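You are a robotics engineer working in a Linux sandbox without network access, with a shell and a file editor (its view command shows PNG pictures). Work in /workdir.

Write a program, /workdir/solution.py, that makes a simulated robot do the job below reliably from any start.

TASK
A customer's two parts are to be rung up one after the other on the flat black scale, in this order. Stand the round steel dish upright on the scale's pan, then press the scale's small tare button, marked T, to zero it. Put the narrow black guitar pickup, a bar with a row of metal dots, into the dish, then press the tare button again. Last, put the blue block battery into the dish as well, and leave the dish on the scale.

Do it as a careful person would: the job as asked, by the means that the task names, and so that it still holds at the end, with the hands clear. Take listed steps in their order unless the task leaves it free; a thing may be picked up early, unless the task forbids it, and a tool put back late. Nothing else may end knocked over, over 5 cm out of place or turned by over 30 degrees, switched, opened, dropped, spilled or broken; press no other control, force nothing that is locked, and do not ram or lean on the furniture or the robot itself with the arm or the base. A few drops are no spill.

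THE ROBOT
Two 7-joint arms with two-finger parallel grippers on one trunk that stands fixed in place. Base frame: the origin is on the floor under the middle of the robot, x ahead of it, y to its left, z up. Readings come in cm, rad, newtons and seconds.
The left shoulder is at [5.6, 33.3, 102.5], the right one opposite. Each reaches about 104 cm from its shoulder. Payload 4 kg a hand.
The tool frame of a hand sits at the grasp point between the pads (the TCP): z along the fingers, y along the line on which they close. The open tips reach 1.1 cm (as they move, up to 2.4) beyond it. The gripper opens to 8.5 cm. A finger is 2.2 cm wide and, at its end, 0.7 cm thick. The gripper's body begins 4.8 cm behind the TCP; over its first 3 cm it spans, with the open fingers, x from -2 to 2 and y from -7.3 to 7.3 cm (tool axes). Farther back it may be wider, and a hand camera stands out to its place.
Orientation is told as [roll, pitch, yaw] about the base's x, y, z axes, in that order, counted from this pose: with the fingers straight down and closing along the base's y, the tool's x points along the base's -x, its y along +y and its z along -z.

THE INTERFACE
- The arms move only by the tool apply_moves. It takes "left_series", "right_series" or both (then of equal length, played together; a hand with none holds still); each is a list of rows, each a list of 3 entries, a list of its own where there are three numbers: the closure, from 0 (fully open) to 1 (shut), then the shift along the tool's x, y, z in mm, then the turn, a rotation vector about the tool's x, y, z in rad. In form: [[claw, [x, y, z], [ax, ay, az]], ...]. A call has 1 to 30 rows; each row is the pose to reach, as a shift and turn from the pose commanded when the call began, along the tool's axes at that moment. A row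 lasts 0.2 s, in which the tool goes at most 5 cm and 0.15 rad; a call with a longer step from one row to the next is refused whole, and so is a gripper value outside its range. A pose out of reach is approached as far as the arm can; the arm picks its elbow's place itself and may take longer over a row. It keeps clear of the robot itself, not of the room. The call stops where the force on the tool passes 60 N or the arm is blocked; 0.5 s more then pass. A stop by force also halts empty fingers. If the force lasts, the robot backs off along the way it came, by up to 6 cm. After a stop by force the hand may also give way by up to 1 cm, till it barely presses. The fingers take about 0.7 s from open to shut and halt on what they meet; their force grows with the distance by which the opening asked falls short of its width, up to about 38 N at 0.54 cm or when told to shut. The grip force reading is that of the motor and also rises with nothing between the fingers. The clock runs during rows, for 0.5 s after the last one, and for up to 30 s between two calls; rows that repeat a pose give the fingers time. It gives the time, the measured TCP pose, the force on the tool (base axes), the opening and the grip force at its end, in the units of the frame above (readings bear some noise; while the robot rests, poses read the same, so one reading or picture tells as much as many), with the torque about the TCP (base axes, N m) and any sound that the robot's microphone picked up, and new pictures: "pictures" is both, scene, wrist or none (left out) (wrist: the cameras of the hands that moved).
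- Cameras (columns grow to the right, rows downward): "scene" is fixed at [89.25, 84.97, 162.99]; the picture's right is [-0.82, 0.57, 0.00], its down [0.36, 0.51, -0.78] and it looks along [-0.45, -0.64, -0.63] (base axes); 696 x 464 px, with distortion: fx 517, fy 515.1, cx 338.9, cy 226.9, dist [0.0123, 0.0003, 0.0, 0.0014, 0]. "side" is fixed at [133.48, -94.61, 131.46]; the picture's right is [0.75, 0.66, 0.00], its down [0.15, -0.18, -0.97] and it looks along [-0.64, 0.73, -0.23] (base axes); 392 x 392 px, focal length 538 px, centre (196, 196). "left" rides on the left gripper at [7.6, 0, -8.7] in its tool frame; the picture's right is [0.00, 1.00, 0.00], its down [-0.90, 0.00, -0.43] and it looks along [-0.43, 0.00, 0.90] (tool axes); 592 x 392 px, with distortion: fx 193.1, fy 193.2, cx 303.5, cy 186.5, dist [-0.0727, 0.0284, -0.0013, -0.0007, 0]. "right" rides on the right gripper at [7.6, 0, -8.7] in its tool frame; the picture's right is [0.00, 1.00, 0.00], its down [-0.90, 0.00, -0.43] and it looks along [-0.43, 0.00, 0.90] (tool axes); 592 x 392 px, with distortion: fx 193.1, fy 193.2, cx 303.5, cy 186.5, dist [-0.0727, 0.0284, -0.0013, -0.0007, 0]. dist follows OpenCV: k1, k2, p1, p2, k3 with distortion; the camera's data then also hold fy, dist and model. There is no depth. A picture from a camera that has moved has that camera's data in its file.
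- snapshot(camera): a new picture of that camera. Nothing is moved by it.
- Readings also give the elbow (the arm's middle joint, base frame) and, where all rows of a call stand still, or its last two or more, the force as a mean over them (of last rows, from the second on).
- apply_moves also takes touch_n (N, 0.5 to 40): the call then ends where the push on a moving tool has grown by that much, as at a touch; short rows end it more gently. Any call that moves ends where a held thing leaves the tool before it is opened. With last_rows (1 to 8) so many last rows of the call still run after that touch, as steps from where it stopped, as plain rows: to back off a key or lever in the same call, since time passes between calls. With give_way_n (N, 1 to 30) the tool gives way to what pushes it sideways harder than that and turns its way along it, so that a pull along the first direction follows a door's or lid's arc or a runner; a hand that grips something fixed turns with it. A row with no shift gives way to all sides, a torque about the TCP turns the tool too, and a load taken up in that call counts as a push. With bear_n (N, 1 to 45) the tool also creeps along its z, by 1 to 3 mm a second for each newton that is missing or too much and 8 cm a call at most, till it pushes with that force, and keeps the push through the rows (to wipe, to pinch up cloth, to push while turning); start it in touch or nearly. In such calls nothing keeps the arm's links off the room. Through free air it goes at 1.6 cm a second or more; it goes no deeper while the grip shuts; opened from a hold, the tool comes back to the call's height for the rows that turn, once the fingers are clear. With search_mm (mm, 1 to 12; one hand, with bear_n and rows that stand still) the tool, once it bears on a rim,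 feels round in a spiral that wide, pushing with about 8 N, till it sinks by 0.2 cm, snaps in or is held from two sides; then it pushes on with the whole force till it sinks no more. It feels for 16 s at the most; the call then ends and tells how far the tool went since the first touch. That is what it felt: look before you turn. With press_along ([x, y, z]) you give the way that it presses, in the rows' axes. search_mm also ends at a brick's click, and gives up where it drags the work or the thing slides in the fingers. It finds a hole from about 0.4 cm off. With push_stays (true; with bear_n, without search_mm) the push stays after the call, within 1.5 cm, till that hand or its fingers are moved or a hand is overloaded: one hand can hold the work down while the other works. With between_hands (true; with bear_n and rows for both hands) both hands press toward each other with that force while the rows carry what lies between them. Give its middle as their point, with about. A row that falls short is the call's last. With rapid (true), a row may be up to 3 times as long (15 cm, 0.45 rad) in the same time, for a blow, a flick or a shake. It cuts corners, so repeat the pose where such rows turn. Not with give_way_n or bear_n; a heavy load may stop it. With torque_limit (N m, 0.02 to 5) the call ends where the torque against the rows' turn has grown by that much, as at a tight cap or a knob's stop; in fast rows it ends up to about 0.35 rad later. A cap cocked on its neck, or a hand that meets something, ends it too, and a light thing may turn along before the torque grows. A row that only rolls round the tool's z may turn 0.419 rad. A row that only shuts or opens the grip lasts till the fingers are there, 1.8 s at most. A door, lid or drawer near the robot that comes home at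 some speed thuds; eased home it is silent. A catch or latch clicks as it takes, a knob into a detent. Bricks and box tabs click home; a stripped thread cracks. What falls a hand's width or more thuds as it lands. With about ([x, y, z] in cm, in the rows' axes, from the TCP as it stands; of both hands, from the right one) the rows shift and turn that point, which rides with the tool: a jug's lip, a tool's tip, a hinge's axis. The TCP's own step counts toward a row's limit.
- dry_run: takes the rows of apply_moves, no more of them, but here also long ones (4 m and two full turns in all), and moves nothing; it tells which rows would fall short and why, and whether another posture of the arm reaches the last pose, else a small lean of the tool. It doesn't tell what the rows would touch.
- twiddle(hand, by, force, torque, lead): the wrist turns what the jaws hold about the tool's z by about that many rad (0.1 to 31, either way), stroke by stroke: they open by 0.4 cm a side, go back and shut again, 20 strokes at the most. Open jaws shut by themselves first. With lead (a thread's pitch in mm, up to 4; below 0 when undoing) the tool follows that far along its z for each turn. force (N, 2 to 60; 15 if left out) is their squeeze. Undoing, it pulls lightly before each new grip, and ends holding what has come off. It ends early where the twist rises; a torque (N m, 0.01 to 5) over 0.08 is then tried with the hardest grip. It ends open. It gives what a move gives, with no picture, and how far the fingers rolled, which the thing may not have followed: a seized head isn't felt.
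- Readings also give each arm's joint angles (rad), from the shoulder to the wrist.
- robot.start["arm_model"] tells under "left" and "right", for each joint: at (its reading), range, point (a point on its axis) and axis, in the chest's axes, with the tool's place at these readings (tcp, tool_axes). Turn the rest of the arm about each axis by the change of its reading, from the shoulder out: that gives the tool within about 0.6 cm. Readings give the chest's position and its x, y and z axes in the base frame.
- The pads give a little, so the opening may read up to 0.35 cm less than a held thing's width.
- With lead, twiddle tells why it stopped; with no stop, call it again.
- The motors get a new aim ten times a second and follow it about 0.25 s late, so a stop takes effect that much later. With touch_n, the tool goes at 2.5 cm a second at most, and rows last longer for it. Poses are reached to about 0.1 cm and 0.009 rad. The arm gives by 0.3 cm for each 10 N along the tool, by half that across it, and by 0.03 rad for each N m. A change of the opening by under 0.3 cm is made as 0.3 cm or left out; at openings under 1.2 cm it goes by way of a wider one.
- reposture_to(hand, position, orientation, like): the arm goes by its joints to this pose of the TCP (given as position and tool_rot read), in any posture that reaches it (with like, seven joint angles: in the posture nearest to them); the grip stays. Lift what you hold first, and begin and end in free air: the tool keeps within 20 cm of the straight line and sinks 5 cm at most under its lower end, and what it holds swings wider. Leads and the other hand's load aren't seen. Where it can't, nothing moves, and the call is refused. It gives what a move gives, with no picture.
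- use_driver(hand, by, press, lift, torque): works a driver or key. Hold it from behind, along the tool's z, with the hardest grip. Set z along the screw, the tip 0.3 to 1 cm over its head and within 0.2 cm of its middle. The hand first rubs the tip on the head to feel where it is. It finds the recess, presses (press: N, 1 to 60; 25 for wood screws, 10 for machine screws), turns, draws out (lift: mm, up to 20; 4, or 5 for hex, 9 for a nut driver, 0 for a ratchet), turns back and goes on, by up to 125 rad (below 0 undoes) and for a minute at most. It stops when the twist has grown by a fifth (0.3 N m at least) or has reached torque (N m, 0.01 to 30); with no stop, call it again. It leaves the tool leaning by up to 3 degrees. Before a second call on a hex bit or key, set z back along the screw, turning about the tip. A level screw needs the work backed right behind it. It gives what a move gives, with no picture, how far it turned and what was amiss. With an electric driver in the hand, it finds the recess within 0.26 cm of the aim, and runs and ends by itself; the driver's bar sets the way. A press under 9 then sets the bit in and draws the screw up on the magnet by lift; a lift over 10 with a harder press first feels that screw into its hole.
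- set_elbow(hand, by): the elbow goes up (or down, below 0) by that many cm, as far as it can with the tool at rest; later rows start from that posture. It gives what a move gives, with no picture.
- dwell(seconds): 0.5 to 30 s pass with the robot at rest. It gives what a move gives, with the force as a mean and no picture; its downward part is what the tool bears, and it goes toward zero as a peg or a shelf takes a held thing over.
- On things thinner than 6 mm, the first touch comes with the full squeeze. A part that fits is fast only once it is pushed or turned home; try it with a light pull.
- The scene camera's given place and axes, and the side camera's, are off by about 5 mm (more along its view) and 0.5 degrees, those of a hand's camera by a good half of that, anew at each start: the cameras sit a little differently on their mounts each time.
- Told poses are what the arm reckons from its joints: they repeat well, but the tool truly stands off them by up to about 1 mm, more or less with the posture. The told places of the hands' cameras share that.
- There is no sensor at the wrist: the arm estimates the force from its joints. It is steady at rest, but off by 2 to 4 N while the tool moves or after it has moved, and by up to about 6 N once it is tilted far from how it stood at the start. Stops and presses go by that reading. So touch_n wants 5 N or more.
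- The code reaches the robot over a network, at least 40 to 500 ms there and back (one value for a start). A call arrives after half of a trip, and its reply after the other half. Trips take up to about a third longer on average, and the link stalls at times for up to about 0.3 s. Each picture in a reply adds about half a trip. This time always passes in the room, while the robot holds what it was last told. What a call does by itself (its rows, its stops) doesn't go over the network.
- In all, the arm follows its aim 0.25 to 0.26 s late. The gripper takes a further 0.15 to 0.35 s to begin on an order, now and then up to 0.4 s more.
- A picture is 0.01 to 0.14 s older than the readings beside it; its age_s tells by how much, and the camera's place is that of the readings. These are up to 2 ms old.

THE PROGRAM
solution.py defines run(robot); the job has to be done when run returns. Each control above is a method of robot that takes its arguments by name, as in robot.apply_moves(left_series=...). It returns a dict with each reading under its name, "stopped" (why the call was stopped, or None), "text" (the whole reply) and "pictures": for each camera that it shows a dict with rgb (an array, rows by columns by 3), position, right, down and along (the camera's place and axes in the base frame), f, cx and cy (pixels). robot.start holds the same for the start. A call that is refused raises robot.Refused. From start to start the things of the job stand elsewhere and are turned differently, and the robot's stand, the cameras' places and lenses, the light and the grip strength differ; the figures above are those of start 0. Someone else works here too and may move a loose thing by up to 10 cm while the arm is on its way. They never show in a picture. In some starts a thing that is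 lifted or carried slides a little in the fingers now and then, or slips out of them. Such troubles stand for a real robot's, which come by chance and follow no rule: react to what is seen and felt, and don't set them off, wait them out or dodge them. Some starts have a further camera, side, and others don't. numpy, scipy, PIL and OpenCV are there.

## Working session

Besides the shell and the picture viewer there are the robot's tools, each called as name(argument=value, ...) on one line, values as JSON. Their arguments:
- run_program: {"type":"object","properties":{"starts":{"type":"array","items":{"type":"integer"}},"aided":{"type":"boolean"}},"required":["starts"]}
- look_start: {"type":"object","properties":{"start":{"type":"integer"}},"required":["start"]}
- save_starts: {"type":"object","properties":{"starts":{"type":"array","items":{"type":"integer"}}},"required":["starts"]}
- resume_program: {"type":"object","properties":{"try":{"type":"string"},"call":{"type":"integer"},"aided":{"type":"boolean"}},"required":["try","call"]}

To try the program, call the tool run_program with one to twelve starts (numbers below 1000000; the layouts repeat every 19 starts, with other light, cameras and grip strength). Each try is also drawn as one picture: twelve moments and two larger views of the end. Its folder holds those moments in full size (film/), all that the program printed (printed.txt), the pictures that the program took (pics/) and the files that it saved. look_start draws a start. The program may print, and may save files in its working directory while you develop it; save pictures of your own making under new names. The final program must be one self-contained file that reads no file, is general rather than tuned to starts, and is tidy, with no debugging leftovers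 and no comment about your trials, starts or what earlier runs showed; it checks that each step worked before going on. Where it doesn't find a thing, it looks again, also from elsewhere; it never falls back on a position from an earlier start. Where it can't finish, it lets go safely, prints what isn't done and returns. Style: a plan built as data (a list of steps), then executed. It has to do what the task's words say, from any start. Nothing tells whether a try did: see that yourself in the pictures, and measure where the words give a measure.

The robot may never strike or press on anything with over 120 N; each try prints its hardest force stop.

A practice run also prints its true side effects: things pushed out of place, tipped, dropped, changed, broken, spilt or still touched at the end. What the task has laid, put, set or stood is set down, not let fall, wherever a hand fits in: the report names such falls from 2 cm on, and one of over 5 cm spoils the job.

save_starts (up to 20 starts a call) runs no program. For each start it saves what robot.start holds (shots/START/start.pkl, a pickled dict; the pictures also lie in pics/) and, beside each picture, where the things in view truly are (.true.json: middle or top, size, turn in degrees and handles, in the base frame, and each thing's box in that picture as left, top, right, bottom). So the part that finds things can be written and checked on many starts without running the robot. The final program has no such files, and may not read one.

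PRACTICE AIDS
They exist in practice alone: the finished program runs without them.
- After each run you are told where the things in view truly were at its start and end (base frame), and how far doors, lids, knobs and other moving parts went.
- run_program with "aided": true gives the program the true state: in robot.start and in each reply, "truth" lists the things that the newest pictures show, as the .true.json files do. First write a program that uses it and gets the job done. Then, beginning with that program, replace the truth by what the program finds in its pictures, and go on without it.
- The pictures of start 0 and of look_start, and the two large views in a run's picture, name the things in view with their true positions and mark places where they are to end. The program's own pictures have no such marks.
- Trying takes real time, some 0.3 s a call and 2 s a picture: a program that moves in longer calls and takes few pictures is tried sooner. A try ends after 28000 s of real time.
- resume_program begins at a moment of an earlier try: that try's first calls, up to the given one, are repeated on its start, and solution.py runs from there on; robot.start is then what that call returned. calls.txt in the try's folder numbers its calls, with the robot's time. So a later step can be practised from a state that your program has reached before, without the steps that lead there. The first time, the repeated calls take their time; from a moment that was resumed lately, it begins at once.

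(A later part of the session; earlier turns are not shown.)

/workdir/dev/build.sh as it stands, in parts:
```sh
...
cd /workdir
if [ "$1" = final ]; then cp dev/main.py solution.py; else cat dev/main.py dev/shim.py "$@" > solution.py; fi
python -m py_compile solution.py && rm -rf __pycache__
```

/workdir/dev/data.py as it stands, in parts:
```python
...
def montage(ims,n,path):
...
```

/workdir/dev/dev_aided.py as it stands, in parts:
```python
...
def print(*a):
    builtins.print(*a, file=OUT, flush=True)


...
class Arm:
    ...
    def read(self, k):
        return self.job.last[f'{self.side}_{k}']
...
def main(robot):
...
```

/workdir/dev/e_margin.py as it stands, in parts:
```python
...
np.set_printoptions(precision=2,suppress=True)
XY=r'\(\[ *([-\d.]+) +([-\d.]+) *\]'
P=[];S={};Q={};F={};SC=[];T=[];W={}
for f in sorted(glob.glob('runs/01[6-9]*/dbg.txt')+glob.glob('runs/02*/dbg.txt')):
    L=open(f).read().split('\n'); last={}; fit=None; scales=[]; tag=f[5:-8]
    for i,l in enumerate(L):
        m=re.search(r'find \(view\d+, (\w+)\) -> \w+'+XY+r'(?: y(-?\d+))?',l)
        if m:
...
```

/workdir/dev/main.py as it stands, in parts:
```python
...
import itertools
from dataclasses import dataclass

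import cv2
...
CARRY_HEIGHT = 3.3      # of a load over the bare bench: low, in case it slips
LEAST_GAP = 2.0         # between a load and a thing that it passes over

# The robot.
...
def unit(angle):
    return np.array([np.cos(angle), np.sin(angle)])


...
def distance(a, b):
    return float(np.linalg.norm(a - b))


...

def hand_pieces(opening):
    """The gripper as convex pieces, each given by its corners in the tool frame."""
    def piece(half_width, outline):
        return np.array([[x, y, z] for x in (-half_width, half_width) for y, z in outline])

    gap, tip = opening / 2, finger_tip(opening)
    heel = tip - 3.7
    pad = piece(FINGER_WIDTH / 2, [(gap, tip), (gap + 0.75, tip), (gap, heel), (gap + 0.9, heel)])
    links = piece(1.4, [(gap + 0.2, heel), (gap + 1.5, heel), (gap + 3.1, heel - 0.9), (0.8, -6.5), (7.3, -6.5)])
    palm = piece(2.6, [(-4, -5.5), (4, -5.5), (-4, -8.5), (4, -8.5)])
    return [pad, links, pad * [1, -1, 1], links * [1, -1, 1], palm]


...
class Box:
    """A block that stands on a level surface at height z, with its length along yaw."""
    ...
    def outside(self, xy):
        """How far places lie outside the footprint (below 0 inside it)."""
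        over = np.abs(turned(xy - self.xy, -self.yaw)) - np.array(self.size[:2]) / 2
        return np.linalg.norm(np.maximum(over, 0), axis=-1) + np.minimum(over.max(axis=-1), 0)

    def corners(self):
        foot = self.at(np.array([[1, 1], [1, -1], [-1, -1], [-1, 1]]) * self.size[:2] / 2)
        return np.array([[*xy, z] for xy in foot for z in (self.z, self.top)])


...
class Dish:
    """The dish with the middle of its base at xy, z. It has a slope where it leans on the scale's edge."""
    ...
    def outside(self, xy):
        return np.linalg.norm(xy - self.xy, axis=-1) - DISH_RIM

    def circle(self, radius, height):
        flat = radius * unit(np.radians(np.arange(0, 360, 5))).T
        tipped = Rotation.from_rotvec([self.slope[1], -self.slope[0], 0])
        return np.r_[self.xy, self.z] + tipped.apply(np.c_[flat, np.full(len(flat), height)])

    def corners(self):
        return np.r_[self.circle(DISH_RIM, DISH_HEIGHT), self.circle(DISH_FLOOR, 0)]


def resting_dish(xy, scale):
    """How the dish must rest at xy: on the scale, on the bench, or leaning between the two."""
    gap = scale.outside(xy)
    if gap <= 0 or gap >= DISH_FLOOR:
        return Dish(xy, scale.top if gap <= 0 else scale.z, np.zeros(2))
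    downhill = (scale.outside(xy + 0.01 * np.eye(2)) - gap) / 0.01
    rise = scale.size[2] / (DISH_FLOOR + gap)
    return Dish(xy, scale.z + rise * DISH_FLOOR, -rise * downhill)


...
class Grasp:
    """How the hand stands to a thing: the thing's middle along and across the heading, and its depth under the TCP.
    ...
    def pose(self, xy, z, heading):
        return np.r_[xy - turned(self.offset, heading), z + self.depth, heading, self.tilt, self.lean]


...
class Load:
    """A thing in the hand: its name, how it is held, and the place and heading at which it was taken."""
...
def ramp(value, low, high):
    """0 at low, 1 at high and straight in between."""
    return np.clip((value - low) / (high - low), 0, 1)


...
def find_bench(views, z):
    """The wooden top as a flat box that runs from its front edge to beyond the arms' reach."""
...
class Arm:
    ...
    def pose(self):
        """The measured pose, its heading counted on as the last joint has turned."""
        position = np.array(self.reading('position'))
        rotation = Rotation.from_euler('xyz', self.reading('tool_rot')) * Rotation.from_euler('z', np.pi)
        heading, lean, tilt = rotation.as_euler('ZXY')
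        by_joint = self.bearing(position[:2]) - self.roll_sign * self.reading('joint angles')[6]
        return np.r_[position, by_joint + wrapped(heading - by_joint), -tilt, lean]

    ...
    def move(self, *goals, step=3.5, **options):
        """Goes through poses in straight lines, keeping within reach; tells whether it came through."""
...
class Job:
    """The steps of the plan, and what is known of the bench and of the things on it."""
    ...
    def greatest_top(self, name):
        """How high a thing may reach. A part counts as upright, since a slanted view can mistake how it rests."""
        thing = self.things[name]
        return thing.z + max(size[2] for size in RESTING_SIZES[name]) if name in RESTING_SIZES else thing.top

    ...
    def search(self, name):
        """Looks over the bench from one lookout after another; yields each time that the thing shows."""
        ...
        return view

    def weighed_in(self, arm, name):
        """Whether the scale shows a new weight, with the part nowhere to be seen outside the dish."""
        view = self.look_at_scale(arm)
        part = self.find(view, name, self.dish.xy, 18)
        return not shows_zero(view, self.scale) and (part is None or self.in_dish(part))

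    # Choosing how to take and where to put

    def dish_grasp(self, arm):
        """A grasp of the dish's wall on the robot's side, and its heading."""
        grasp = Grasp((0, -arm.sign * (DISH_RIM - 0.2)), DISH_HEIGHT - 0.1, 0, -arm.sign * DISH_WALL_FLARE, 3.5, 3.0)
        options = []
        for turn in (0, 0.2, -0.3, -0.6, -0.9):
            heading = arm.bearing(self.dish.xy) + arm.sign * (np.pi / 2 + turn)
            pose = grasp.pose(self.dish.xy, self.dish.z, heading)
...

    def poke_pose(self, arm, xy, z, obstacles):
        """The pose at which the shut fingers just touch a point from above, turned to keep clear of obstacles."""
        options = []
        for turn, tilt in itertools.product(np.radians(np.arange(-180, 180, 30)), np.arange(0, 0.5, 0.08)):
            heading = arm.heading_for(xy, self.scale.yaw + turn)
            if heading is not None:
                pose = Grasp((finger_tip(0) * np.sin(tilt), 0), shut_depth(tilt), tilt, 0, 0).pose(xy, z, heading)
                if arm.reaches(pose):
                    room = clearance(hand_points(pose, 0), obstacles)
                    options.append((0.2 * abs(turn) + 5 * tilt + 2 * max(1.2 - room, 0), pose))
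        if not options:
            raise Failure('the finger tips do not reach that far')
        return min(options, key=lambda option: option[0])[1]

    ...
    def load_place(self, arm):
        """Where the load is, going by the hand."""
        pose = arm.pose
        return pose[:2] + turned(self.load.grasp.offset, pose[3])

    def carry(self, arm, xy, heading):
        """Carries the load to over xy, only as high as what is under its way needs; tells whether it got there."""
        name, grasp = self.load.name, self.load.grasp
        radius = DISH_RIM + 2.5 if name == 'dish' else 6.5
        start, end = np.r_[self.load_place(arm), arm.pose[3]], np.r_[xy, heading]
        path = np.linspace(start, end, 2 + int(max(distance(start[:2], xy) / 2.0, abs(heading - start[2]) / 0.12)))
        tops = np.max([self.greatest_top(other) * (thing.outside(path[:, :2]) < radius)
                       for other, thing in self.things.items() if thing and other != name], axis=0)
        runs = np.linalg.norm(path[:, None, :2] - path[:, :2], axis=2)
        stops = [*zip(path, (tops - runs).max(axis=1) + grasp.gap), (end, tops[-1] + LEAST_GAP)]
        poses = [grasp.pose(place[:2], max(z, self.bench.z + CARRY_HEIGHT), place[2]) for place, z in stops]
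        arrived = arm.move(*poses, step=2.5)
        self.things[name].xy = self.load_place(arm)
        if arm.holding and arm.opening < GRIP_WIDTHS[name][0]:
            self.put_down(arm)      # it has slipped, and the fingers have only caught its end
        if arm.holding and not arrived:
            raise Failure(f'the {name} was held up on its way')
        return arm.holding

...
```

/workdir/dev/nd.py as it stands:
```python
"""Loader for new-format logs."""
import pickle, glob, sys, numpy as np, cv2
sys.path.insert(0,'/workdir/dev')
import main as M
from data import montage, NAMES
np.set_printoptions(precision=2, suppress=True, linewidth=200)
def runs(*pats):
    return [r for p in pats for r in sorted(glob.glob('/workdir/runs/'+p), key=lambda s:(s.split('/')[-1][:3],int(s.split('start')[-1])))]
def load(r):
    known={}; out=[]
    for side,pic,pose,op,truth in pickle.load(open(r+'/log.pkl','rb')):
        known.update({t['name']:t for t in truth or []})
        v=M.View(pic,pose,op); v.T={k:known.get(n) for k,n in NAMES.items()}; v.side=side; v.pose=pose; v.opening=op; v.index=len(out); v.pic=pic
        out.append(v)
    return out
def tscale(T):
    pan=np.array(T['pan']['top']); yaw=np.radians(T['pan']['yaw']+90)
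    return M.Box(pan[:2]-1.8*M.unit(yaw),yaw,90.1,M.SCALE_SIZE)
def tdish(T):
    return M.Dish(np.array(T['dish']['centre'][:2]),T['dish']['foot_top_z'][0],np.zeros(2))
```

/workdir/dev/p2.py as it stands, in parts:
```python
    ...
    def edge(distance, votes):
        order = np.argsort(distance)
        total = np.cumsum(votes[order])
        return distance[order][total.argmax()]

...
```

run_program(starts=[5009,5010,5011,5012,5013,5014,5015,5016,5017,5018,5019,5020])

```text
start 5009: the program ran to its end; ended at 253 s after 144 calls; force stops 0; side effects: spare pickup on the floor; spare pickup was dropped, not set down; spare guitar pickup was let fall 91 cm into its place; picture: runs/027_start5009/film.png
truly, at the start (base frame, cm): steel parts dish middle [64.9, 24.4, 92.2], turned 9.0 degrees; kitchen scale pan top [69.8, -5.0, 91.9], turned -90.0 degrees; kitchen scale tare button middle [59.4, -10.5, 92.0], slid to -0.0 (shut 0.0, open 0.2); spare guitar pickup middle [59.5, -44.2, 90.9], turned -84.0 degrees; block battery middle [62.7, -37.3, 92.5], turned 177.0 degrees
truly, at the end (base frame, cm): steel parts dish middle [69.7, -5.3, 94.0], turned -17.0 degrees; kitchen scale pan top [69.8, -5.0, 91.9], turned -90.0 degrees; kitchen scale tare button middle [59.4, -10.5, 92.0], slid to -0.0 (shut 0.0, open 0.2); spare guitar pickup middle [56.9, -42.1, 0.8], turned -19.0 degrees; block battery middle [62.7, -37.3, 92.5], turned 177.0 degrees; kitchen scale middle [68.0, -5.0, 91.0], turned -90.0 degrees; loose guitar neck middle [82.4, 46.5, 91.2], turned -89.0 degrees
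truly, parts that move: kitchen scale tare button slides from 0 (shut) to 2 (open) mm: -0 at the start, -0 to 1.5 on the way, -0 at the end; white jig wire turns from -8 (shut) to 22 (open) degrees: 12 at the start, 12 to 12 on the way, 12 at the end; red pliers handle turns from 0 (shut) to 32 (open) degrees: -0 at the start, -0 to -0 on the way, -0 at the end
Trying to put the pickup into the dish: the pickup is nowhere to be seen.
Trying to put the pickup into the dish: the pickup is nowhere to be seen.
Trying to put the pickup into the dish: the pickup is nowhere to be seen.
Not done: put the pickup into the dish.
Not done: tare the scale with the pickup in the dish.
Not done: put the battery into the dish.
Not done: check that the dish stands on the scale with both parts.

start 5010: the program ran to its end; ended at 154 s after 89 calls; force stops 0; side effects: none; picture: runs/027_start5010/film.png
truly, at the start (base frame, cm): steel parts dish middle [64.3, 44.9, 92.2], turned 5.0 degrees; kitchen scale pan top [69.8, 5.0, 91.9], turned -90.0 degrees; kitchen scale tare button middle [59.4, -0.5, 92.0], slid to -0.0 (shut 0.0, open 0.2); spare guitar pickup middle [75.8, -22.2, 90.9], turned -135.0 degrees; block battery middle [76.0, -8.2, 92.5], turned -139.0 degrees; kitchen scale middle [68.0, 5.0, 91.0], turned -90.0 degrees
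truly, at the end (base frame, cm): steel parts dish middle [69.7, 4.5, 94.0], turned -31.0 degrees; kitchen scale pan top [69.8, 5.0, 91.9], turned -90.0 degrees; kitchen scale tare button middle [59.4, -0.5, 92.0], slid to -0.0 (shut 0.0, open 0.2); spare guitar pickup middle [68.4, 6.0, 94.1], turned -150.0 degrees; block battery middle [71.4, 2.6, 95.7], turned -149.0 degrees; kitchen scale middle [68.0, 5.0, 91.0], turned -90.0 degrees
truly, parts that move: kitchen scale tare button slides from 0 (shut) to 2 (open) mm: -0 at the start, -0 to 1.5 on the way, -0 at the end; white jig wire turns from -8 (shut) to 22 (open) degrees: 12 at the start, 12 to 12 on the way, 12 at the end
Done: both parts are in the dish on the scale, which was tared before each.

start 5011: the program ran to its end; ended at 221 s after 101 calls; force stops 0; side effects: none; picture: runs/027_start5011/film.png
truly, at the start (base frame, cm): steel parts dish middle [62.0, 41.1, 92.2], turned 158.0 degrees; kitchen scale pan top [69.8, 0.0, 91.9], turned -90.0 degrees; kitchen scale tare button middle [59.4, -5.5, 92.0], slid to -0.0 (shut 0.0, open 0.2); spare guitar pickup middle [73.2, -14.5, 90.9], turned -68.0 degrees; block battery middle [57.5, -41.0, 92.5], turned -149.0 degrees; kitchen scale middle [68.0, 0.0, 91.0], turned -90.0 degrees
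truly, at the end (base frame, cm): steel parts dish middle [69.5, -0.2, 94.0], turned 124.0 degrees; kitchen scale pan top [69.8, 0.0, 91.9], turned -90.0 degrees; kitchen scale tare button middle [59.4, -5.5, 92.0], slid to -0.0 (shut 0.0, open 0.2); spare guitar pickup middle [68.4, 1.6, 94.1], turned 27.0 degrees; block battery middle [70.7, -2.3, 95.7], turned -152.0 degrees; loose guitar neck middle [82.4, 51.5, 91.2], turned -89.0 degrees
truly, parts that move: kitchen scale tare button slides from 0 (shut) to 2 (open) mm: -0 at the start, -0 to 1.5 on the way, -0 at the end; white jig wire turns from -8 (shut) to 22 (open) degrees: 12 at the start, 12 to 12 on the way, 12 at the end
Done: both parts are in the dish on the scale, which was tared before each.

start 5012: the program ran to its end; ended at 185 s after 107 calls; force stops 0; side effects: none; picture: runs/027_start5012/film.png
truly, at the start (base frame, cm): steel parts dish middle [63.9, 42.2, 92.2], turned 51.0 degrees; kitchen scale pan top [69.8, 0.0, 91.9], turned -90.0 degrees; kitchen scale tare button middle [59.4, -5.5, 92.0], slid to -0.0 (shut 0.0, open 0.2); spare guitar pickup middle [58.5, -33.5, 90.9], turned 8.0 degrees; block battery middle [65.8, -41.6, 92.5], turned -124.0 degrees; kitchen scale middle [68.0, 0.0, 91.0], turned -90.0 degrees
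truly, at the end (base frame, cm): steel parts dish middle [69.8, -0.4, 94.0], turned 16.0 degrees; kitchen scale pan top [69.8, 0.0, 91.9], turned -90.0 degrees; kitchen scale tare button middle [59.4, -5.5, 92.0], slid to -0.0 (shut 0.0, open 0.2); spare guitar pickup middle [68.4, 1.2, 94.1], turned 27.0 degrees; block battery middle [71.0, -2.9, 95.7], turned -153.0 degrees; loose guitar neck middle [82.4, 51.5, 91.2], turned -89.0 degrees
truly, parts that move: kitchen scale tare button slides from 0 (shut) to 2 (open) mm: -0 at the start, -0 to 1.5 on the way, -0 at the end; white jig wire turns from -8 (shut) to 22 (open) degrees: 12 at the start, 12 to 12 on the way, 12 at the end; red pliers handle turns from 0 (shut) to 32 (open) degrees: -0 at the start, -0 to -0 on the way, -0 at the end
Done: both parts are in the dish on the scale, which was tared before each.

start 5013: the program ran to its end; ended at 168 s after 90 calls; force stops 0; side effects: none; picture: runs/027_start5013/film.png
truly, at the start (base frame, cm): steel parts dish middle [63.0, 28.6, 92.2], turned 94.0 degrees; kitchen scale pan top [69.8, 0.0, 91.9], turned -90.0 degrees; kitchen scale tare button middle [59.4, -5.5, 92.0], slid to -0.0 (shut 0.0, open 0.2); spare guitar pickup middle [72.6, -38.3, 90.9], turned -84.0 degrees; block battery middle [63.4, -47.1, 92.5], turned 134.0 degrees; kitchen scale middle [68.0, 0.0, 91.0], turned -90.0 degrees
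truly, at the end (base frame, cm): steel parts dish middle [69.7, -0.4, 94.0], turned 64.0 degrees; kitchen scale pan top [69.8, 0.0, 91.9], turned -90.0 degrees; kitchen scale tare button middle [59.4, -5.5, 92.0], slid to -0.0 (shut 0.0, open 0.2); spare guitar pickup middle [68.6, 1.4, 94.1], turned 27.0 degrees; block battery middle [71.1, -2.7, 95.7], turned -153.0 degrees; loose guitar neck middle [82.4, 51.5, 91.2], turned -89.0 degrees
truly, parts that move: kitchen scale tare button slides from 0 (shut) to 2 (open) mm: -0 at the start, -0 to 1.5 on the way, -0 at the end; white jig wire turns from -8 (shut) to 22 (open) degrees: 12 at the start, 12 to 12 on the way, 12 at the end
Done: both parts are in the dish on the scale, which was tared before each.

start 5014: the program ran to its end; ended at 206 s after 123 calls; force stops 0; side effects: none; picture: runs/027_start5014/film.png
truly, at the start (base frame, cm): steel parts dish middle [54.8, 13.3, 92.2], turned -2.0 degrees; kitchen scale pan top [64.8, -5.0, 91.9], turned -90.0 degrees; kitchen scale tare button middle [54.4, -10.5, 92.0], slid to -0.0 (shut 0.0, open 0.2); spare guitar pickup middle [62.8, -47.6, 90.9], turned -18.0 degrees; block battery middle [51.5, -39.0, 92.5], turned 20.0 degrees; loose guitar neck middle [77.4, 46.5, 91.2], turned -89.0 degrees
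truly, at the end (base frame, cm): steel parts dish middle [65.1, -4.6, 94.0], turned -11.0 degrees; kitchen scale pan top [64.8, -5.0, 91.9], turned -90.0 degrees; kitchen scale tare button middle [54.4, -10.5, 92.0], slid to -0.0 (shut 0.0, open 0.2); spare guitar pickup middle [64.0, -3.0, 94.1], turned 26.0 degrees; block battery middle [66.5, -7.1, 95.7], turned 26.0 degrees; loose guitar neck middle [77.4, 46.5, 91.2], turned -89.0 degrees; kitchen scale middle [63.0, -5.0, 91.0], turned -90.0 degrees; sanding block middle [83.0, -25.0, 91.6], turned -18.0 degrees; white jig wire middle [84.9, 21.3, 92.0], turned to 12.0 degrees (shut -8.0, open 22.0); potentiometer wiring jig middle [86.5, 25.0, 91.6], turned -81.0 degrees
truly, parts that move: kitchen scale tare button slides from 0 (shut) to 2 (open) mm: -0 at the start, -0 to 1.5 on the way, -0 at the end; white jig wire turns from -8 (shut) to 22 (open) degrees: 12 at the start, 12 to 12 on the way, 12 at the end
Done: both parts are in the dish on the scale, which was tared before each.

start 5015: the program ran to its end; ended at 170 s after 90 calls; force stops 0; side effects: none; picture: runs/027_start5015/film.png
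truly, at the start (base frame, cm): steel parts dish middle [63.0, 52.2, 92.2], turned -27.0 degrees; kitchen scale pan top [69.8, 5.0, 91.9], turned -90.0 degrees; kitchen scale tare button middle [59.4, -0.5, 92.0], slid to -0.0 (shut 0.0, open 0.2); spare guitar pickup middle [67.0, -20.2, 90.9], turned 88.0 degrees; block battery middle [55.5, -22.5, 92.5], turned 15.0 degrees; kitchen scale middle [68.0, 5.0, 91.0], turned -90.0 degrees
truly, at the end (base frame, cm): steel parts dish middle [70.4, 5.9, 94.0], turned -63.0 degrees; kitchen scale pan top [69.8, 5.0, 91.9], turned -90.0 degrees; kitchen scale tare button middle [59.4, -0.5, 92.0], slid to -0.0 (shut 0.0, open 0.2); spare guitar pickup middle [69.0, 7.5, 94.1], turned 31.0 degrees; block battery middle [72.0, 3.7, 95.7], turned 31.0 degrees; kitchen scale middle [68.0, 5.0, 91.0], turned -90.0 degrees
truly, parts that move: kitchen scale tare button slides from 0 (shut) to 2 (open) mm: -0 at the start, -0 to 1.6 on the way, -0 at the end; white jig wire turns from -8 (shut) to 22 (open) degrees: 12 at the start, 12 to 12 on the way, 12 at the end; red pliers handle turns from 0 (shut) to 32 (open) degrees: -0 at the start, -0 to -0 on the way, -0 at the end
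Done: both parts are in the dish on the scale, which was tared before each.

start 5016: the program ran to its end; ended at 183 s after 100 calls; force stops 0; side effects: none; picture: runs/027_start5016/film.png
truly, at the start (base frame, cm): steel parts dish middle [62.6, 49.3, 92.2], turned -168.0 degrees; kitchen scale pan top [69.8, 5.0, 91.9], turned -90.0 degrees; kitchen scale tare button middle [59.4, -0.5, 92.0], slid to -0.0 (shut 0.0, open 0.2); spare guitar pickup middle [71.0, -14.8, 90.9], turned -15.0 degrees; block battery middle [71.3, -36.4, 92.5], turned 145.0 degrees; kitchen scale middle [68.0, 5.0, 91.0], turned -90.0 degrees
truly, at the end (base frame, cm): steel parts dish middle [69.6, 4.9, 94.0], turned 157.0 degrees; kitchen scale pan top [69.8, 5.0, 91.9], turned -90.0 degrees; kitchen scale tare button middle [59.4, -0.5, 92.0], slid to -0.0 (shut 0.0, open 0.2); spare guitar pickup middle [68.0, 6.8, 94.1], turned 32.0 degrees; block battery middle [70.7, 2.9, 95.7], turned -149.0 degrees; kitchen scale middle [68.0, 5.0, 91.0], turned -90.0 degrees
truly, parts that move: kitchen scale tare button slides from 0 (shut) to 2 (open) mm: -0 at the start, -0 to 1.5 on the way, -0 at the end; white jig wire turns from -8 (shut) to 22 (open) degrees: 12 at the start, 12 to 12 on the way, 12 at the end
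Done: both parts are in the dish on the scale, which was tared before each.

start 5017: the program ran to its end; ended at 161 s after 89 calls; force stops 0; side effects: none; picture: runs/027_start5017/film.png
truly, at the start (base frame, cm): steel parts dish middle [64.6, 22.3, 92.2], turned -160.0 degrees; kitchen scale pan top [69.8, 0.0, 91.9], turned -90.0 degrees; kitchen scale tare button middle [59.4, -5.5, 92.0], slid to -0.0 (shut 0.0, open 0.2); spare guitar pickup middle [75.0, -17.5, 90.9], turned 31.0 degrees; block battery middle [60.2, -46.7, 92.5], turned 114.0 degrees; kitchen scale middle [68.0, 0.0, 91.0], turned -90.0 degrees
truly, at the end (base frame, cm): steel parts dish middle [70.4, 0.3, 94.0], turned -172.0 degrees; kitchen scale pan top [69.8, 0.0, 91.9], turned -90.0 degrees; kitchen scale tare button middle [59.4, -5.5, 92.0], slid to -0.0 (shut 0.0, open 0.2); spare guitar pickup middle [69.3, 2.0, 94.1], turned 27.0 degrees; block battery middle [71.9, -2.4, 95.7], turned -153.0 degrees; loose guitar neck middle [82.4, 51.5, 91.2], turned -89.0 degrees
truly, parts that move: kitchen scale tare button slides from 0 (shut) to 2 (open) mm: -0 at the start, -0 to 1.5 on the way, -0 at the end; white jig wire turns from -8 (shut) to 22 (open) degrees: 12 at the start, 12 to 12 on the way, 12 at the end
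Done: both parts are in the dish on the scale, which was tared before each.

start 5018: the program ran to its end; ended at 181 s after 100 calls; force stops 0; side effects: none; picture: runs/027_start5018/film.png
truly, at the start (base frame, cm): steel parts dish middle [54.8, 25.8, 92.2], turned 8.0 degrees; kitchen scale pan top [64.8, -5.0, 91.9], turned -90.0 degrees; kitchen scale tare button middle [54.4, -10.5, 92.0], slid to -0.0 (shut 0.0, open 0.2); spare guitar pickup middle [60.6, -19.6, 90.9], turned 45.0 degrees; block battery middle [72.4, -40.9, 92.5], turned -39.0 degrees; kitchen scale middle [63.0, -5.0, 91.0], turned -90.0 degrees
truly, at the end (base frame, cm): steel parts dish middle [64.9, -5.2, 94.0], turned -17.0 degrees; kitchen scale pan top [64.8, -5.0, 91.9], turned -90.0 degrees; kitchen scale tare button middle [54.4, -10.5, 92.0], slid to -0.0 (shut 0.0, open 0.2); spare guitar pickup middle [63.8, -3.3, 94.1], turned 25.0 degrees; block battery middle [66.2, -7.5, 95.7], turned 25.0 degrees; loose guitar neck middle [77.4, 46.5, 91.2], turned -89.0 degrees; kitchen scale middle [63.0, -5.0, 91.0], turned -90.0 degrees; sanding block middle [83.0, -25.0, 91.6], turned -18.0 degrees; white jig wire middle [84.9, 21.3, 92.0], turned to 12.0 degrees (shut -8.0, open 22.0); potentiometer wiring jig middle [86.5, 25.0, 91.6], turned -81.0 degrees
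truly, parts that move: kitchen scale tare button slides from 0 (shut) to 2 (open) mm: -0 at the start, -0 to 1.5 on the way, -0 at the end; white jig wire turns from -8 (shut) to 22 (open) degrees: 12 at the start, 12 to 12 on the way, 12 at the end
Done: both parts are in the dish on the scale, which was tared before each.

start 5019: the program ran to its end; ended at 158 s after 89 calls; force stops 0; side effects: none; picture: runs/027_start5019/film.png
truly, at the start (base frame, cm): steel parts dish middle [68.1, 21.3, 92.2], turned -35.0 degrees; kitchen scale pan top [74.8, -5.0, 91.9], turned -90.0 degrees; kitchen scale tare button middle [64.4, -10.5, 92.0], slid to -0.0 (shut 0.0, open 0.2); spare guitar pickup middle [76.0, -44.8, 90.9], turned 7.0 degrees; block battery middle [66.4, -28.5, 92.5], turned -7.0 degrees
truly, at the end (base frame, cm): steel parts dish middle [74.9, -5.0, 94.0], turned -54.0 degrees; kitchen scale pan top [74.8, -5.0, 91.9], turned -90.0 degrees; kitchen scale tare button middle [64.4, -10.5, 92.0], slid to -0.0 (shut 0.0, open 0.2); spare guitar pickup middle [73.8, -2.6, 94.1], turned 22.0 degrees; block battery middle [75.6, -7.1, 95.7], turned 22.0 degrees; kitchen scale middle [73.0, -5.0, 91.0], turned -90.0 degrees
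truly, parts that move: kitchen scale tare button slides from 0 (shut) to 2 (open) mm: -0 at the start, -0 to 1.5 on the way, -0 at the end; white jig wire turns from -8 (shut) to 22 (open) degrees: 12 at the start, 12 to 12 on the way, 12 at the end
Done: both parts are in the dish on the scale, which was tared before each.

start 5020: the program ran to its end; ended at 172 s after 102 calls; force stops 0; side effects: none; picture: runs/027_start5020/film.png
truly, at the start (base frame, cm): steel parts dish middle [68.4, 47.4, 92.2], turned -95.0 degrees; kitchen scale pan top [69.8, 0.0, 91.9], turned -90.0 degrees; kitchen scale tare button middle [59.4, -5.5, 92.0], slid to -0.0 (shut 0.0, open 0.2); spare guitar pickup middle [63.4, -31.5, 90.9], turned -163.0 degrees; block battery middle [56.8, -20.2, 92.5], turned -78.0 degrees; kitchen scale middle [68.0, 0.0, 91.0], turned -90.0 degrees
truly, at the end (base frame, cm): steel parts dish middle [69.8, -0.3, 94.0], turned -139.0 degrees; kitchen scale pan top [69.8, 0.0, 91.9], turned -90.0 degrees; kitchen scale tare button middle [59.4, -5.5, 92.0], slid to -0.0 (shut 0.0, open 0.2); spare guitar pickup middle [68.4, 1.5, 94.1], turned -152.0 degrees; block battery middle [70.8, -2.4, 95.7], turned -152.0 degrees; loose guitar neck middle [82.4, 51.5, 91.2], turned -89.0 degrees
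truly, parts that move: kitchen scale tare button slides from 0 (shut) to 2 (open) mm: -0 at the start, -0 to 1.5 on the way, -0 at the end; white jig wire turns from -8 (shut) to 22 (open) degrees: 12 at the start, 12 to 12 on the way, 12 at the end
Done: both parts are in the dish on the scale, which was tared before each.
```

```bash
cd /workdir; sed -n 40,75p runs/027_start5009/calls.txt | cut -c1-260; ls runs/027_start5009/pics | head -40 | tr '\n' ' '
```

```text
40 83.9 s snapshot
41 85.6 s apply_moves
42 89.4 s apply_moves
43 89.6 s snapshot
44 90.7 s apply_moves
45 93.4 s apply_moves
46 93.7 s snapshot
47 95.9 s apply_moves
48 97.7 s apply_moves
49 101.2 s apply_moves
50 103.1 s apply_moves
51 103.4 s snapshot
52 105.6 s apply_moves
53 105.9 s snapshot
54 107.2 s apply_moves
55 108.5 s apply_moves
56 108.8 s snapshot
57 110.3 s apply_moves
58 112.4 s apply_moves
59 112.6 s snapshot
60 114.8 s apply_moves
61 116.9 s apply_moves
62 117.1 s snapshot
63 120.1 s apply_moves
64 120.3 s snapshot
65 123.9 s apply_moves
66 126.2 s apply_moves
67 126.6 s snapshot
68 128.9 s apply_moves
69 132.0 s apply_moves
70 132.3 s snapshot
71 135.7 s apply_moves
72 135.9 s snapshot
73 139.7 s apply_moves
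74 141.8 s apply_moves
75 142.0 s snapshot
000_left.json 000_left.png 000_right.json 000_right.png 000_scene.json 000_scene.png 000_side.json 000_side.png 005_left.json 005_left.png 006_right.json 006_right.png 008_left.json 008_left.png 011_left.json 011_left.png 015_left.json 015_left.png 018_left.json 018_left.png 022_right.json 022_right.png 030_left.json 030_left.png 032_left.json 032_left.png 036_right.json 036_right.png 047_right.json 047_right.png 049_right.json 049_right.png 052_right.json 052_right.png 056_right.json 056_right.png 059_right.json 059_right.png 066_right.json 066_right.png 
```

View /workdir/runs/027_start5009/film.png

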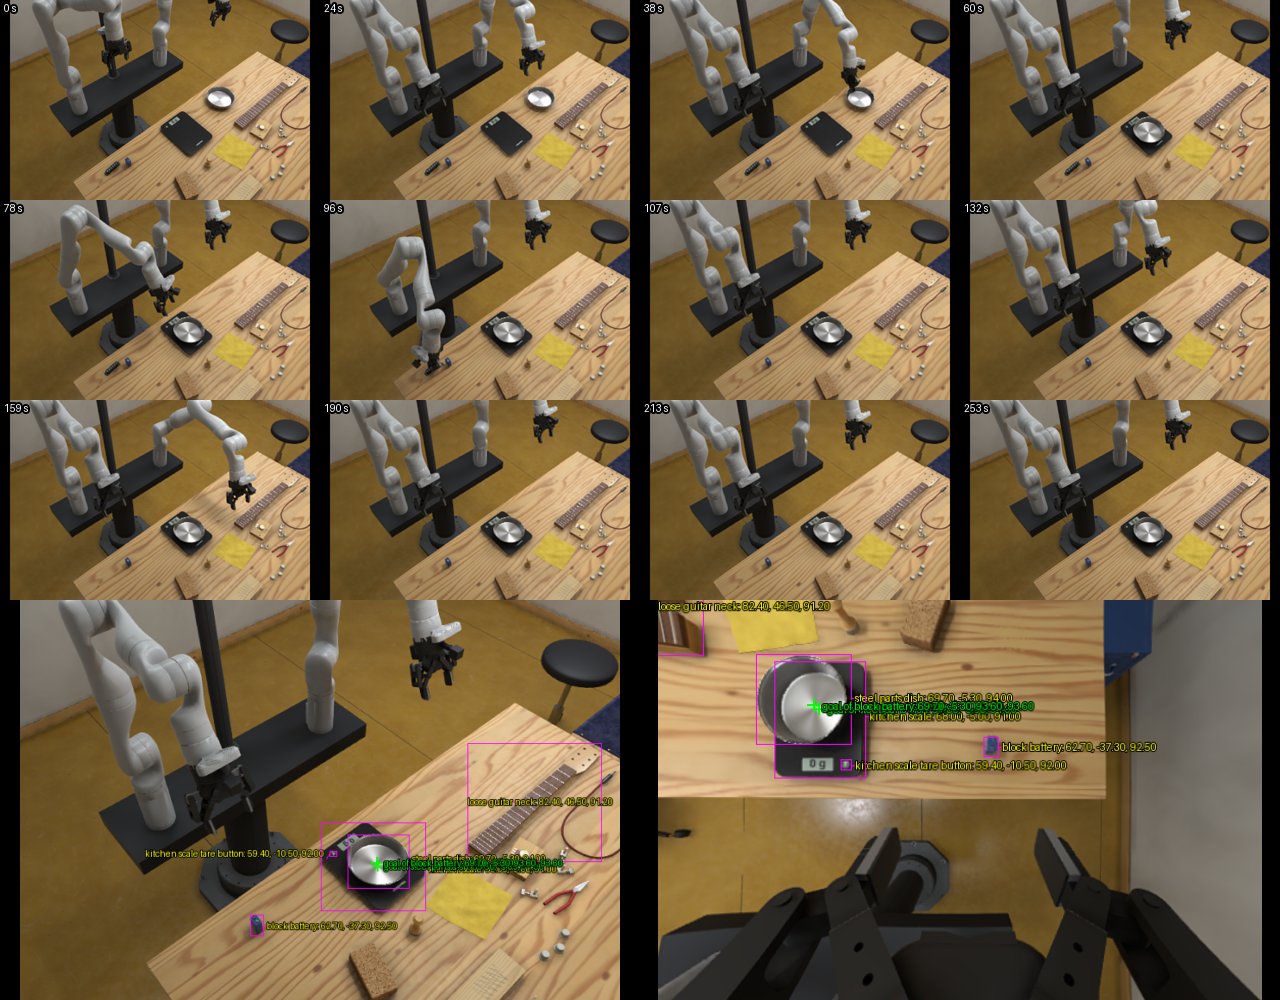

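```bash
cd /workdir; cat > solution.py <<'EOF'
def run(robot):
    s = robot.start
    print(s['text'][:1500])
    print({k: s[k] for k in s if k.startswith('right') or k in ('stopped', 'heard', 'clock')})
    print([(t['name'], t.get('centre')) for t in s.get('truth') or []])
EOF
python - <<'EOF'
import cv2,numpy as np
ims=[cv2.imread('/workdir/runs/027_start5009/pics/%03d_right.png'%i) for i in (49,52,56,59)]
cv2.imwrite('/workdir/view/a.png',np.vstack([np.hstack(ims[:2]),np.hstack(ims[2:])]))
EOF
```

```text
(no output)
```

resume_program(try="027_start5009", call=49, aided=true)

```text
start 5009: the program ran to its end; ended at 101 s after 0 calls; force stops 0; side effects: spare pickup on the floor; spare pickup was dropped, not set down; spare guitar pickup was let fall 91 cm into its place; picture: runs/028_start5009/film.png
truly, at the start (base frame, cm): steel parts dish middle [64.9, 24.4, 92.2], turned 9.0 degrees; kitchen scale pan top [69.8, -5.0, 91.9], turned -90.0 degrees; kitchen scale tare button middle [59.4, -10.5, 92.0], slid to -0.0 (shut 0.0, open 0.2); spare guitar pickup middle [59.5, -44.2, 90.9], turned -84.0 degrees; block battery middle [62.7, -37.3, 92.5], turned 177.0 degrees
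truly, at the end (base frame, cm): steel parts dish middle [69.7, -5.3, 94.0], turned -17.0 degrees; kitchen scale pan top [69.8, -5.0, 91.9], turned -90.0 degrees; kitchen scale tare button middle [59.4, -10.5, 92.0], slid to -0.0 (shut 0.0, open 0.2); spare guitar pickup middle [56.9, -42.1, 0.8], turned -19.0 degrees; block battery middle [62.7, -37.3, 92.5], turned 177.0 degrees; sanding block middle [88.0, -25.0, 91.6], turned -18.0 degrees; kitchen scale middle [68.0, -5.0, 91.0], turned -90.0 degrees; loose guitar neck middle [82.4, 46.5, 91.2], turned -89.0 degrees; felt wax dauber middle [87.0, -10.0, 93.1], turned -90.0 degrees
truly, parts that move: kitchen scale tare button slides from 0 (shut) to 2 (open) mm: -0 at the start, -0 to 1.5 on the way, -0 at the end; white jig wire turns from -8 (shut) to 22 (open) degrees: 12 at the start, 12 to 12 on the way, 12 at the end
clock: 101.2
left_position: [50.88, 33.04, 117.07]
left_tool_rot: [0.0, 0.447, 3.138]
left_contact_force: [-1.5, -0.2, -0.9]
left_torque: [0.03, -0.11, 0.23]
left_grip_width: 8.53
left_grip_force: 0.0
left_joint angles: [-0.133, 0.005, -0.127, 1.552, -0.003, 1.138, 0.01]
left_elbow: [6.1, 33.6, 144.61]
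right_position: [54.58, -38.71, 103.11]
right_tool_rot: [0.003, 0.447, 3.035]
right_contact_force: [-0.8, -0.8, 0.7]
right_torque: [0.3, -0.08, 0.1]
right_grip_width: 0.0
right_grip_force: 26.5
right_joint angles: [0.072, 0.162, 0.227, 1.838, -0.077, 0.702, 0.084]
right_elbow: [12.89, -33.11, 144.03]
right joints allow a turn about the tool's z of: [4.014, -3.142]
chest position: [-0.0, -0.0, 102.46]
chest axes: [[1.0, 0.0, 0.0], [0.0, 1.0, 0.0], [0.0, 0.0, 1.0]]
heard: thud
{'stopped': None, 'clock': 101.2, 'right_position': [54.58, -38.71, 103.11], 'right_tool_rot': [0.003, 0.447, 3.035], 'right_contact_force': [-0.8, -0.8, 0.7], 'right_torque': [0.3, -0.08, 0.1], 'right_grip_width': 0.0, 'right_grip_force': 26.5, 'right_joint angles': [0.072, 0.162, 0.227, 1.838, -0.077, 0.702, 0.084], 'right_elbow': [12.89, -33.11, 144.03], "right joints allow a turn about the tool's z of": [4.014, -3.142], 'heard': 'thud'}
[('steel parts dish', [69.7, -5.3, 94.0]), ('kitchen scale pan', None), ('kitchen scale tare button', [59.4, -10.5, 92.0]), ('spare guitar pickup', [56.9, -42.1, 0.8]), ('block battery', [62.7, -37.3, 92.5]), ('sanding block', [88.0, -25.0, 91.6]), ('kitchen scale', [68.0, -5.0, 91.0]), ('loose guitar neck', [82.4, 46.5, 91.2]), ('felt wax dauber', [87.0, -10.0, 93.1])]
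```

View /workdir/view/a.png

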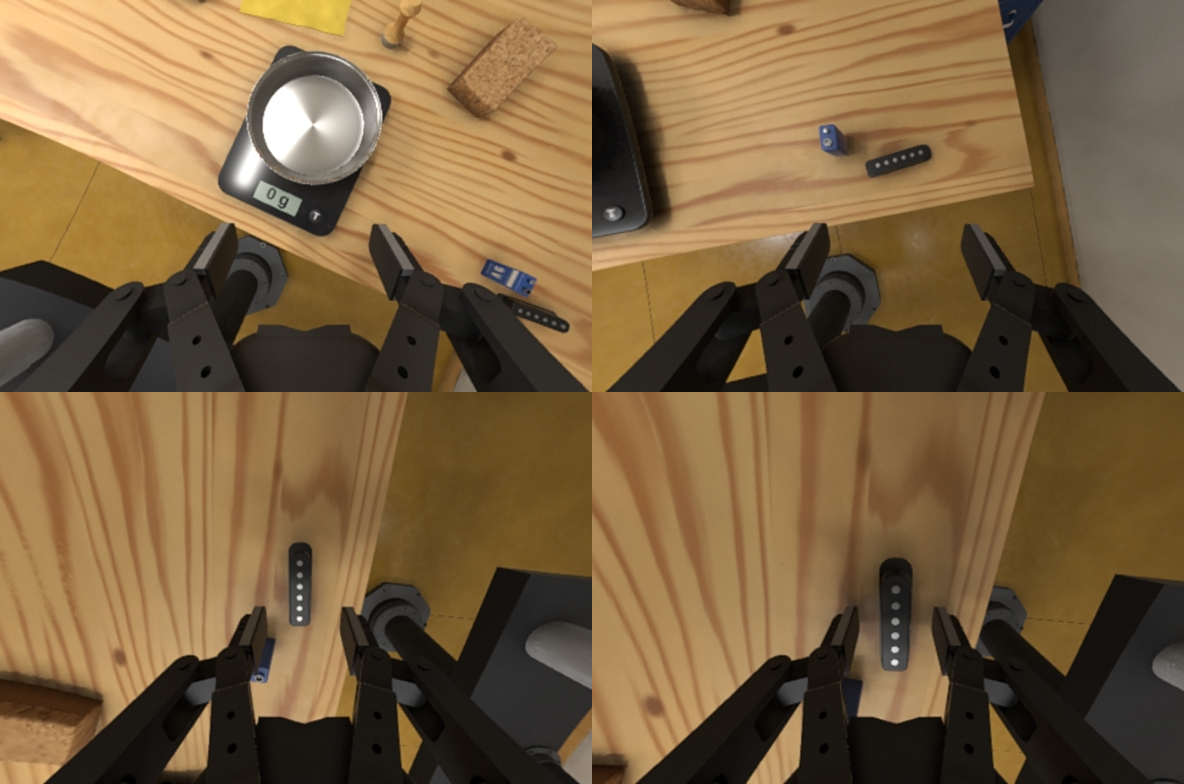

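```bash
cd /workdir; cat > solution.py <<'EOF'
def run(robot):
    s = robot.start
    print({k: s[k] for k in ('stopped', 'heard', 'clock', 'right_position', 'right_tool_rot', 'right_grip_width') if k in s})
    for i in range(3):
        for cam in ('scene', 'right'):
            r = robot.snapshot(camera=cam)
            print(r.get('clock'), [t for t in r.get('truth') or [] if 'pickup' in t['name']][:1] if i == 0 else [t.get('centre') for t in r.get('truth') or [] if 'pickup' in t['name']])
EOF
```

```text
(no output)
```

resume_program(try="027_start5009", call=48, aided=true)

```text
start 5009: the program ran to its end; ended at 100 s after 6 calls; force stops 0; side effects: spare pickup on the floor; spare pickup was dropped, not set down; spare guitar pickup was let fall 91 cm into its place; picture: runs/029_start5009/film.png
truly, at the start (base frame, cm): steel parts dish middle [64.9, 24.4, 92.2], turned 9.0 degrees; kitchen scale pan top [69.8, -5.0, 91.9], turned -90.0 degrees; kitchen scale tare button middle [59.4, -10.5, 92.0], slid to -0.0 (shut 0.0, open 0.2); spare guitar pickup middle [59.5, -44.2, 90.9], turned -84.0 degrees; block battery middle [62.7, -37.3, 92.5], turned 177.0 degrees
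truly, at the end (base frame, cm): steel parts dish middle [69.7, -5.3, 94.0], turned -17.0 degrees; kitchen scale pan top [69.8, -5.0, 91.9], turned -90.0 degrees; kitchen scale tare button middle [59.4, -10.5, 92.0], slid to -0.0 (shut 0.0, open 0.2); spare guitar pickup middle [56.9, -42.1, 0.8], turned -19.0 degrees; block battery middle [62.7, -37.3, 92.5], turned 177.0 degrees; sanding block middle [88.0, -25.0, 91.6], turned -18.0 degrees; kitchen scale middle [68.0, -5.0, 91.0], turned -90.0 degrees; felt wax dauber middle [87.0, -10.0, 93.1], turned -90.0 degrees; loose guitar neck middle [82.4, 46.5, 91.2], turned -89.0 degrees
truly, parts that move: kitchen scale tare button slides from 0 (shut) to 2 (open) mm: -0 at the start, -0 to 1.5 on the way, -0 at the end; white jig wire turns from -8 (shut) to 22 (open) degrees: 12 at the start, 12 to 12 on the way, 12 at the end
{'stopped': 'stopped in row 6 (right hand): the held thing left the tool; the commanded pose is now the measured one', 'clock': 97.7, 'right_position': [60.48, -39.26, 99.43], 'right_tool_rot': [0.003, 0.153, 1.908], 'right_grip_width': 0.0}
None [{'name': 'spare guitar pickup', 'centre': [44.6, -44.6, 5.9], 'size': [8.4, 2.2, 1.6], 'yaw': -159.0, 'tilt': 22, 'foot_top_z': [3.8, 7.9]}]
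None [{'name': 'spare guitar pickup', 'centre': [56.9, -42.4, 1.1], 'size': [8.4, 2.2, 1.6], 'yaw': -17.0, 'tilt': 3, 'foot_top_z': [0.1, 2.1]}]
None [[56.9, -42.1, 0.8]]
None [[56.9, -42.1, 0.8]]
None [[56.9, -42.1, 0.8]]
None [[56.9, -42.1, 0.8]]
```

```bash
cd /workdir; cp dev/main.py dev/main_v3.py; python - <<'EOF'
s=open('dev/main.py').read()
def rep(old,new):
    global s
    assert s.count(old)==1, old
    s=s.replace(old,new)
rep("from dataclasses import dataclass\n","from dataclasses import dataclass, replace\n")
rep("LEAST_GAP = 2.0         # between a load and a thing that it passes over\n",
    "LEAST_GAP = 2.0         # between a load and a thing that it passes over\n"
    "SIDE_GAP = 3.0          # between a load and a thing that it passes by\n")
rep('''def hand_pieces(opening):''','''def hand_pieces(opening):''')
rep('''def resting_dish(xy, scale):''','''def gap_between(one, other):
    """The level distance between two things (below 0 where they overlap)."""
    return min(a.outside(np.r_[b.corners()[:, :2], [b.xy]]).min() for a, b in ((one, other), (other, one)))


def leg(start, end):
    """Places (x, y, heading) in short steps from one to another."""
    return np.linspace(start, end, 2 + int(max(distance(start[:2], end[:2]) / 2.0, abs(end[2] - start[2]) / 0.12)))


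def resting_dish(xy, scale):''')
rep('''    def poke_pose(self, arm, xy, z, obstacles):''','''    def tops_under(self, path):
        """For each place of a path, the top of what the load comes near there (0 if nothing).

        Near is within SIDE_GAP or, for a thing that the load starts beside, nearer than at the start.
        """
        name, held = self.load.name, self.things[self.load.name]
        loads = [replace(held, xy=place[:2], **({} if name == 'dish' else {'yaw': place[2]})) for place in path]
        tops = []
        for other, thing in self.things.items():
            if thing and other != name:
                gaps = np.array([gap_between(load, thing) for load in loads])
                tops.append(self.greatest_top(other) * (gaps < np.clip(gaps[0] - 0.2, 1, SIDE_GAP)))
        return np.max(tops, axis=0)

    def route(self, start, end):
        """The load's way between two places, and its heights along it.

        Where a slip would do less harm that way, it goes around things and in from the bench's edge. It goes no
        farther back on the bench than its two ends.
        """
        back = np.r_[unit(self.bench.yaw), 0]
        options = []
        for length, angle in [(0, 0), *itertools.product((5, 10), np.radians(np.arange(0, 360, 30)))]:
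            corner = start + np.r_[length * unit(self.bench.yaw + angle), 0]
            if corner @ back < max(start @ back, end @ back) + 0.1:
                path = np.r_[leg(start, corner)[:-1], leg(corner, end)]
                tops, runs = self.tops_under(path), np.linalg.norm(path[:, None, :2] - path[:, :2], axis=2)
                heights = np.r_[(tops - runs).max(axis=1) + self.load.grasp.gap, tops[-1] + LEAST_GAP]
                path, heights = np.r_[path, [end]], np.maximum(heights, self.bench.z + CARRY_HEIGHT)
                by_edge = ramp(self.bench.outside(path[:, :2]), -14, -4)
                options.append(((heights - self.bench.z) ** 2 @ (1 + 4 * by_edge), path, heights))
        return min(options, key=lambda option: option[0])[1:]

    def poke_pose(self, arm, xy, z, obstacles):''')
old=s[s.index("        name, grasp = self.load.name, self.load.grasp\n        radius"):s.index("        self.things[name].xy = self.load_place(arm)")]
rep(old,'''        name, grasp = self.load.name, self.load.grasp
        path, heights = self.route(np.r_[self.load_place(arm), arm.pose[3]], np.r_[xy, heading])
        arrived = arm.move(*[grasp.pose(place[:2], z, place[2]) for place, z in zip(path, heights)], step=2.5)
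''')
rep("# Choosing how to take and where to put","# Choosing how to take, how to carry and where to put")
open('dev/main.py','w').write(s)
EOF
awk 'length>120' dev/main.py
cat > dev/e_route.py <<'EOF'
"""Draws the planned routes for logged picks."""
import sys,re,time; sys.path.insert(0,'/workdir/dev')
from nd import *
XY=r'\(\[ *([-\d.]+) +([-\d.]+) *\]'
ims=[]; done=set()
for r in runs(*sys.argv[1:]):
    k=int(r.split('start')[1])%19
    if k in done: continue
    done.add(k)
    job=M.Job.__new__(M.Job); job.things=dict.fromkeys(['scale','dish','pickup','battery']); job.bench=M.find_bench(load(r)[:2],90.1)
    im=np.full((34*3,125*3,3),255,np.uint8); b=job.bench
    px=lambda xy:np.int32(np.c_[(b.xy[1]+50-np.atleast_2d(xy)[:,1])*3,(b.xy[0]+11-np.atleast_2d(xy)[:,0])*3])
    cv2.polylines(im,[px(b.corners()[::2,:2])],True,(160,120,60),1); drawn=False; T=0
    for l in open(r+'/dbg.txt'):
        m=re.search(r'find \(view\d+, (\w+)\) -> \w+'+XY+r'(?: y(-?\d+))? z([\d.]+) (.*)\)',l)
        if m:
            xy=np.array([float(m[2]),float(m[3])])
            job.things[m[1]]=M.Dish(xy,float(m[5]),np.zeros(2)) if m[1]=='dish' else M.Box(xy,np.radians(float(m[4])),float(m[5]),eval(m[6]))
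        m=re.search(r'dish_grasp .*\), ([-\d.]+)\)$',l)
        if m: h=float(m[1])
        m=re.search(r'part_grasp .*o[\d.]+\), ([-\d.]+), (\(.*?\))',l)
        if m: h=float(m[1]); size=eval(m[2])
        m=re.search(r'spot_in_dish .*\], ([-\d.]+)\)',l)
        if m: h2=float(m[1])
        m=re.search(r'carry \(\w+, \[ *([-\d.]+) +([-\d.]+) *\]',l)
        n=re.search(r'pick \(\w+, (\w+)\) -> True',l)
        if n: name=n[1]
        if m:
            if not drawn:
                for t in job.things.values(): cv2.polylines(im,[cv2.convexHull(px(t.corners()[:,:2]))],True,(0,0,0),1)
                drawn=True
            end=np.array([float(m[1]),float(m[2])]); t=job.things[name]; start=np.r_[t.xy,h]
            if name=='dish': h2=np.arctan2(end[1]-33.3,end[0]-5.6)+np.pi/2
            else: job.things[name]=M.Box(end,h2,93.25,size)
            job.load=M.Load(name,M.Grasp((0,0),0,0,0,0,{'dish':3,'pickup':2,'battery':3.8}[name]),t.xy,h)
            t0=time.process_time(); path,z=job.route(start,np.r_[end,h2]); T=max(T,time.process_time()-t0)
            for p,zz in zip(px(path[:,:2]),z):
                u=min((zz-93.4)/4,1); cv2.circle(im,tuple(map(int,p)),2,(int(255*u),int(170*(1-u)),200*(name=='battery')*int(u<.1)),-1)
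    cv2.putText(im,'%d %.1fs'%(k,T),(2,12),0,.4,(0,0,0)); ims.append(im)
montage(ims,3,'a.png')
EOF
python dev/e_route.py '024_start301[45]' '026*' '021*' '020*'
```

```text
(no output)
```

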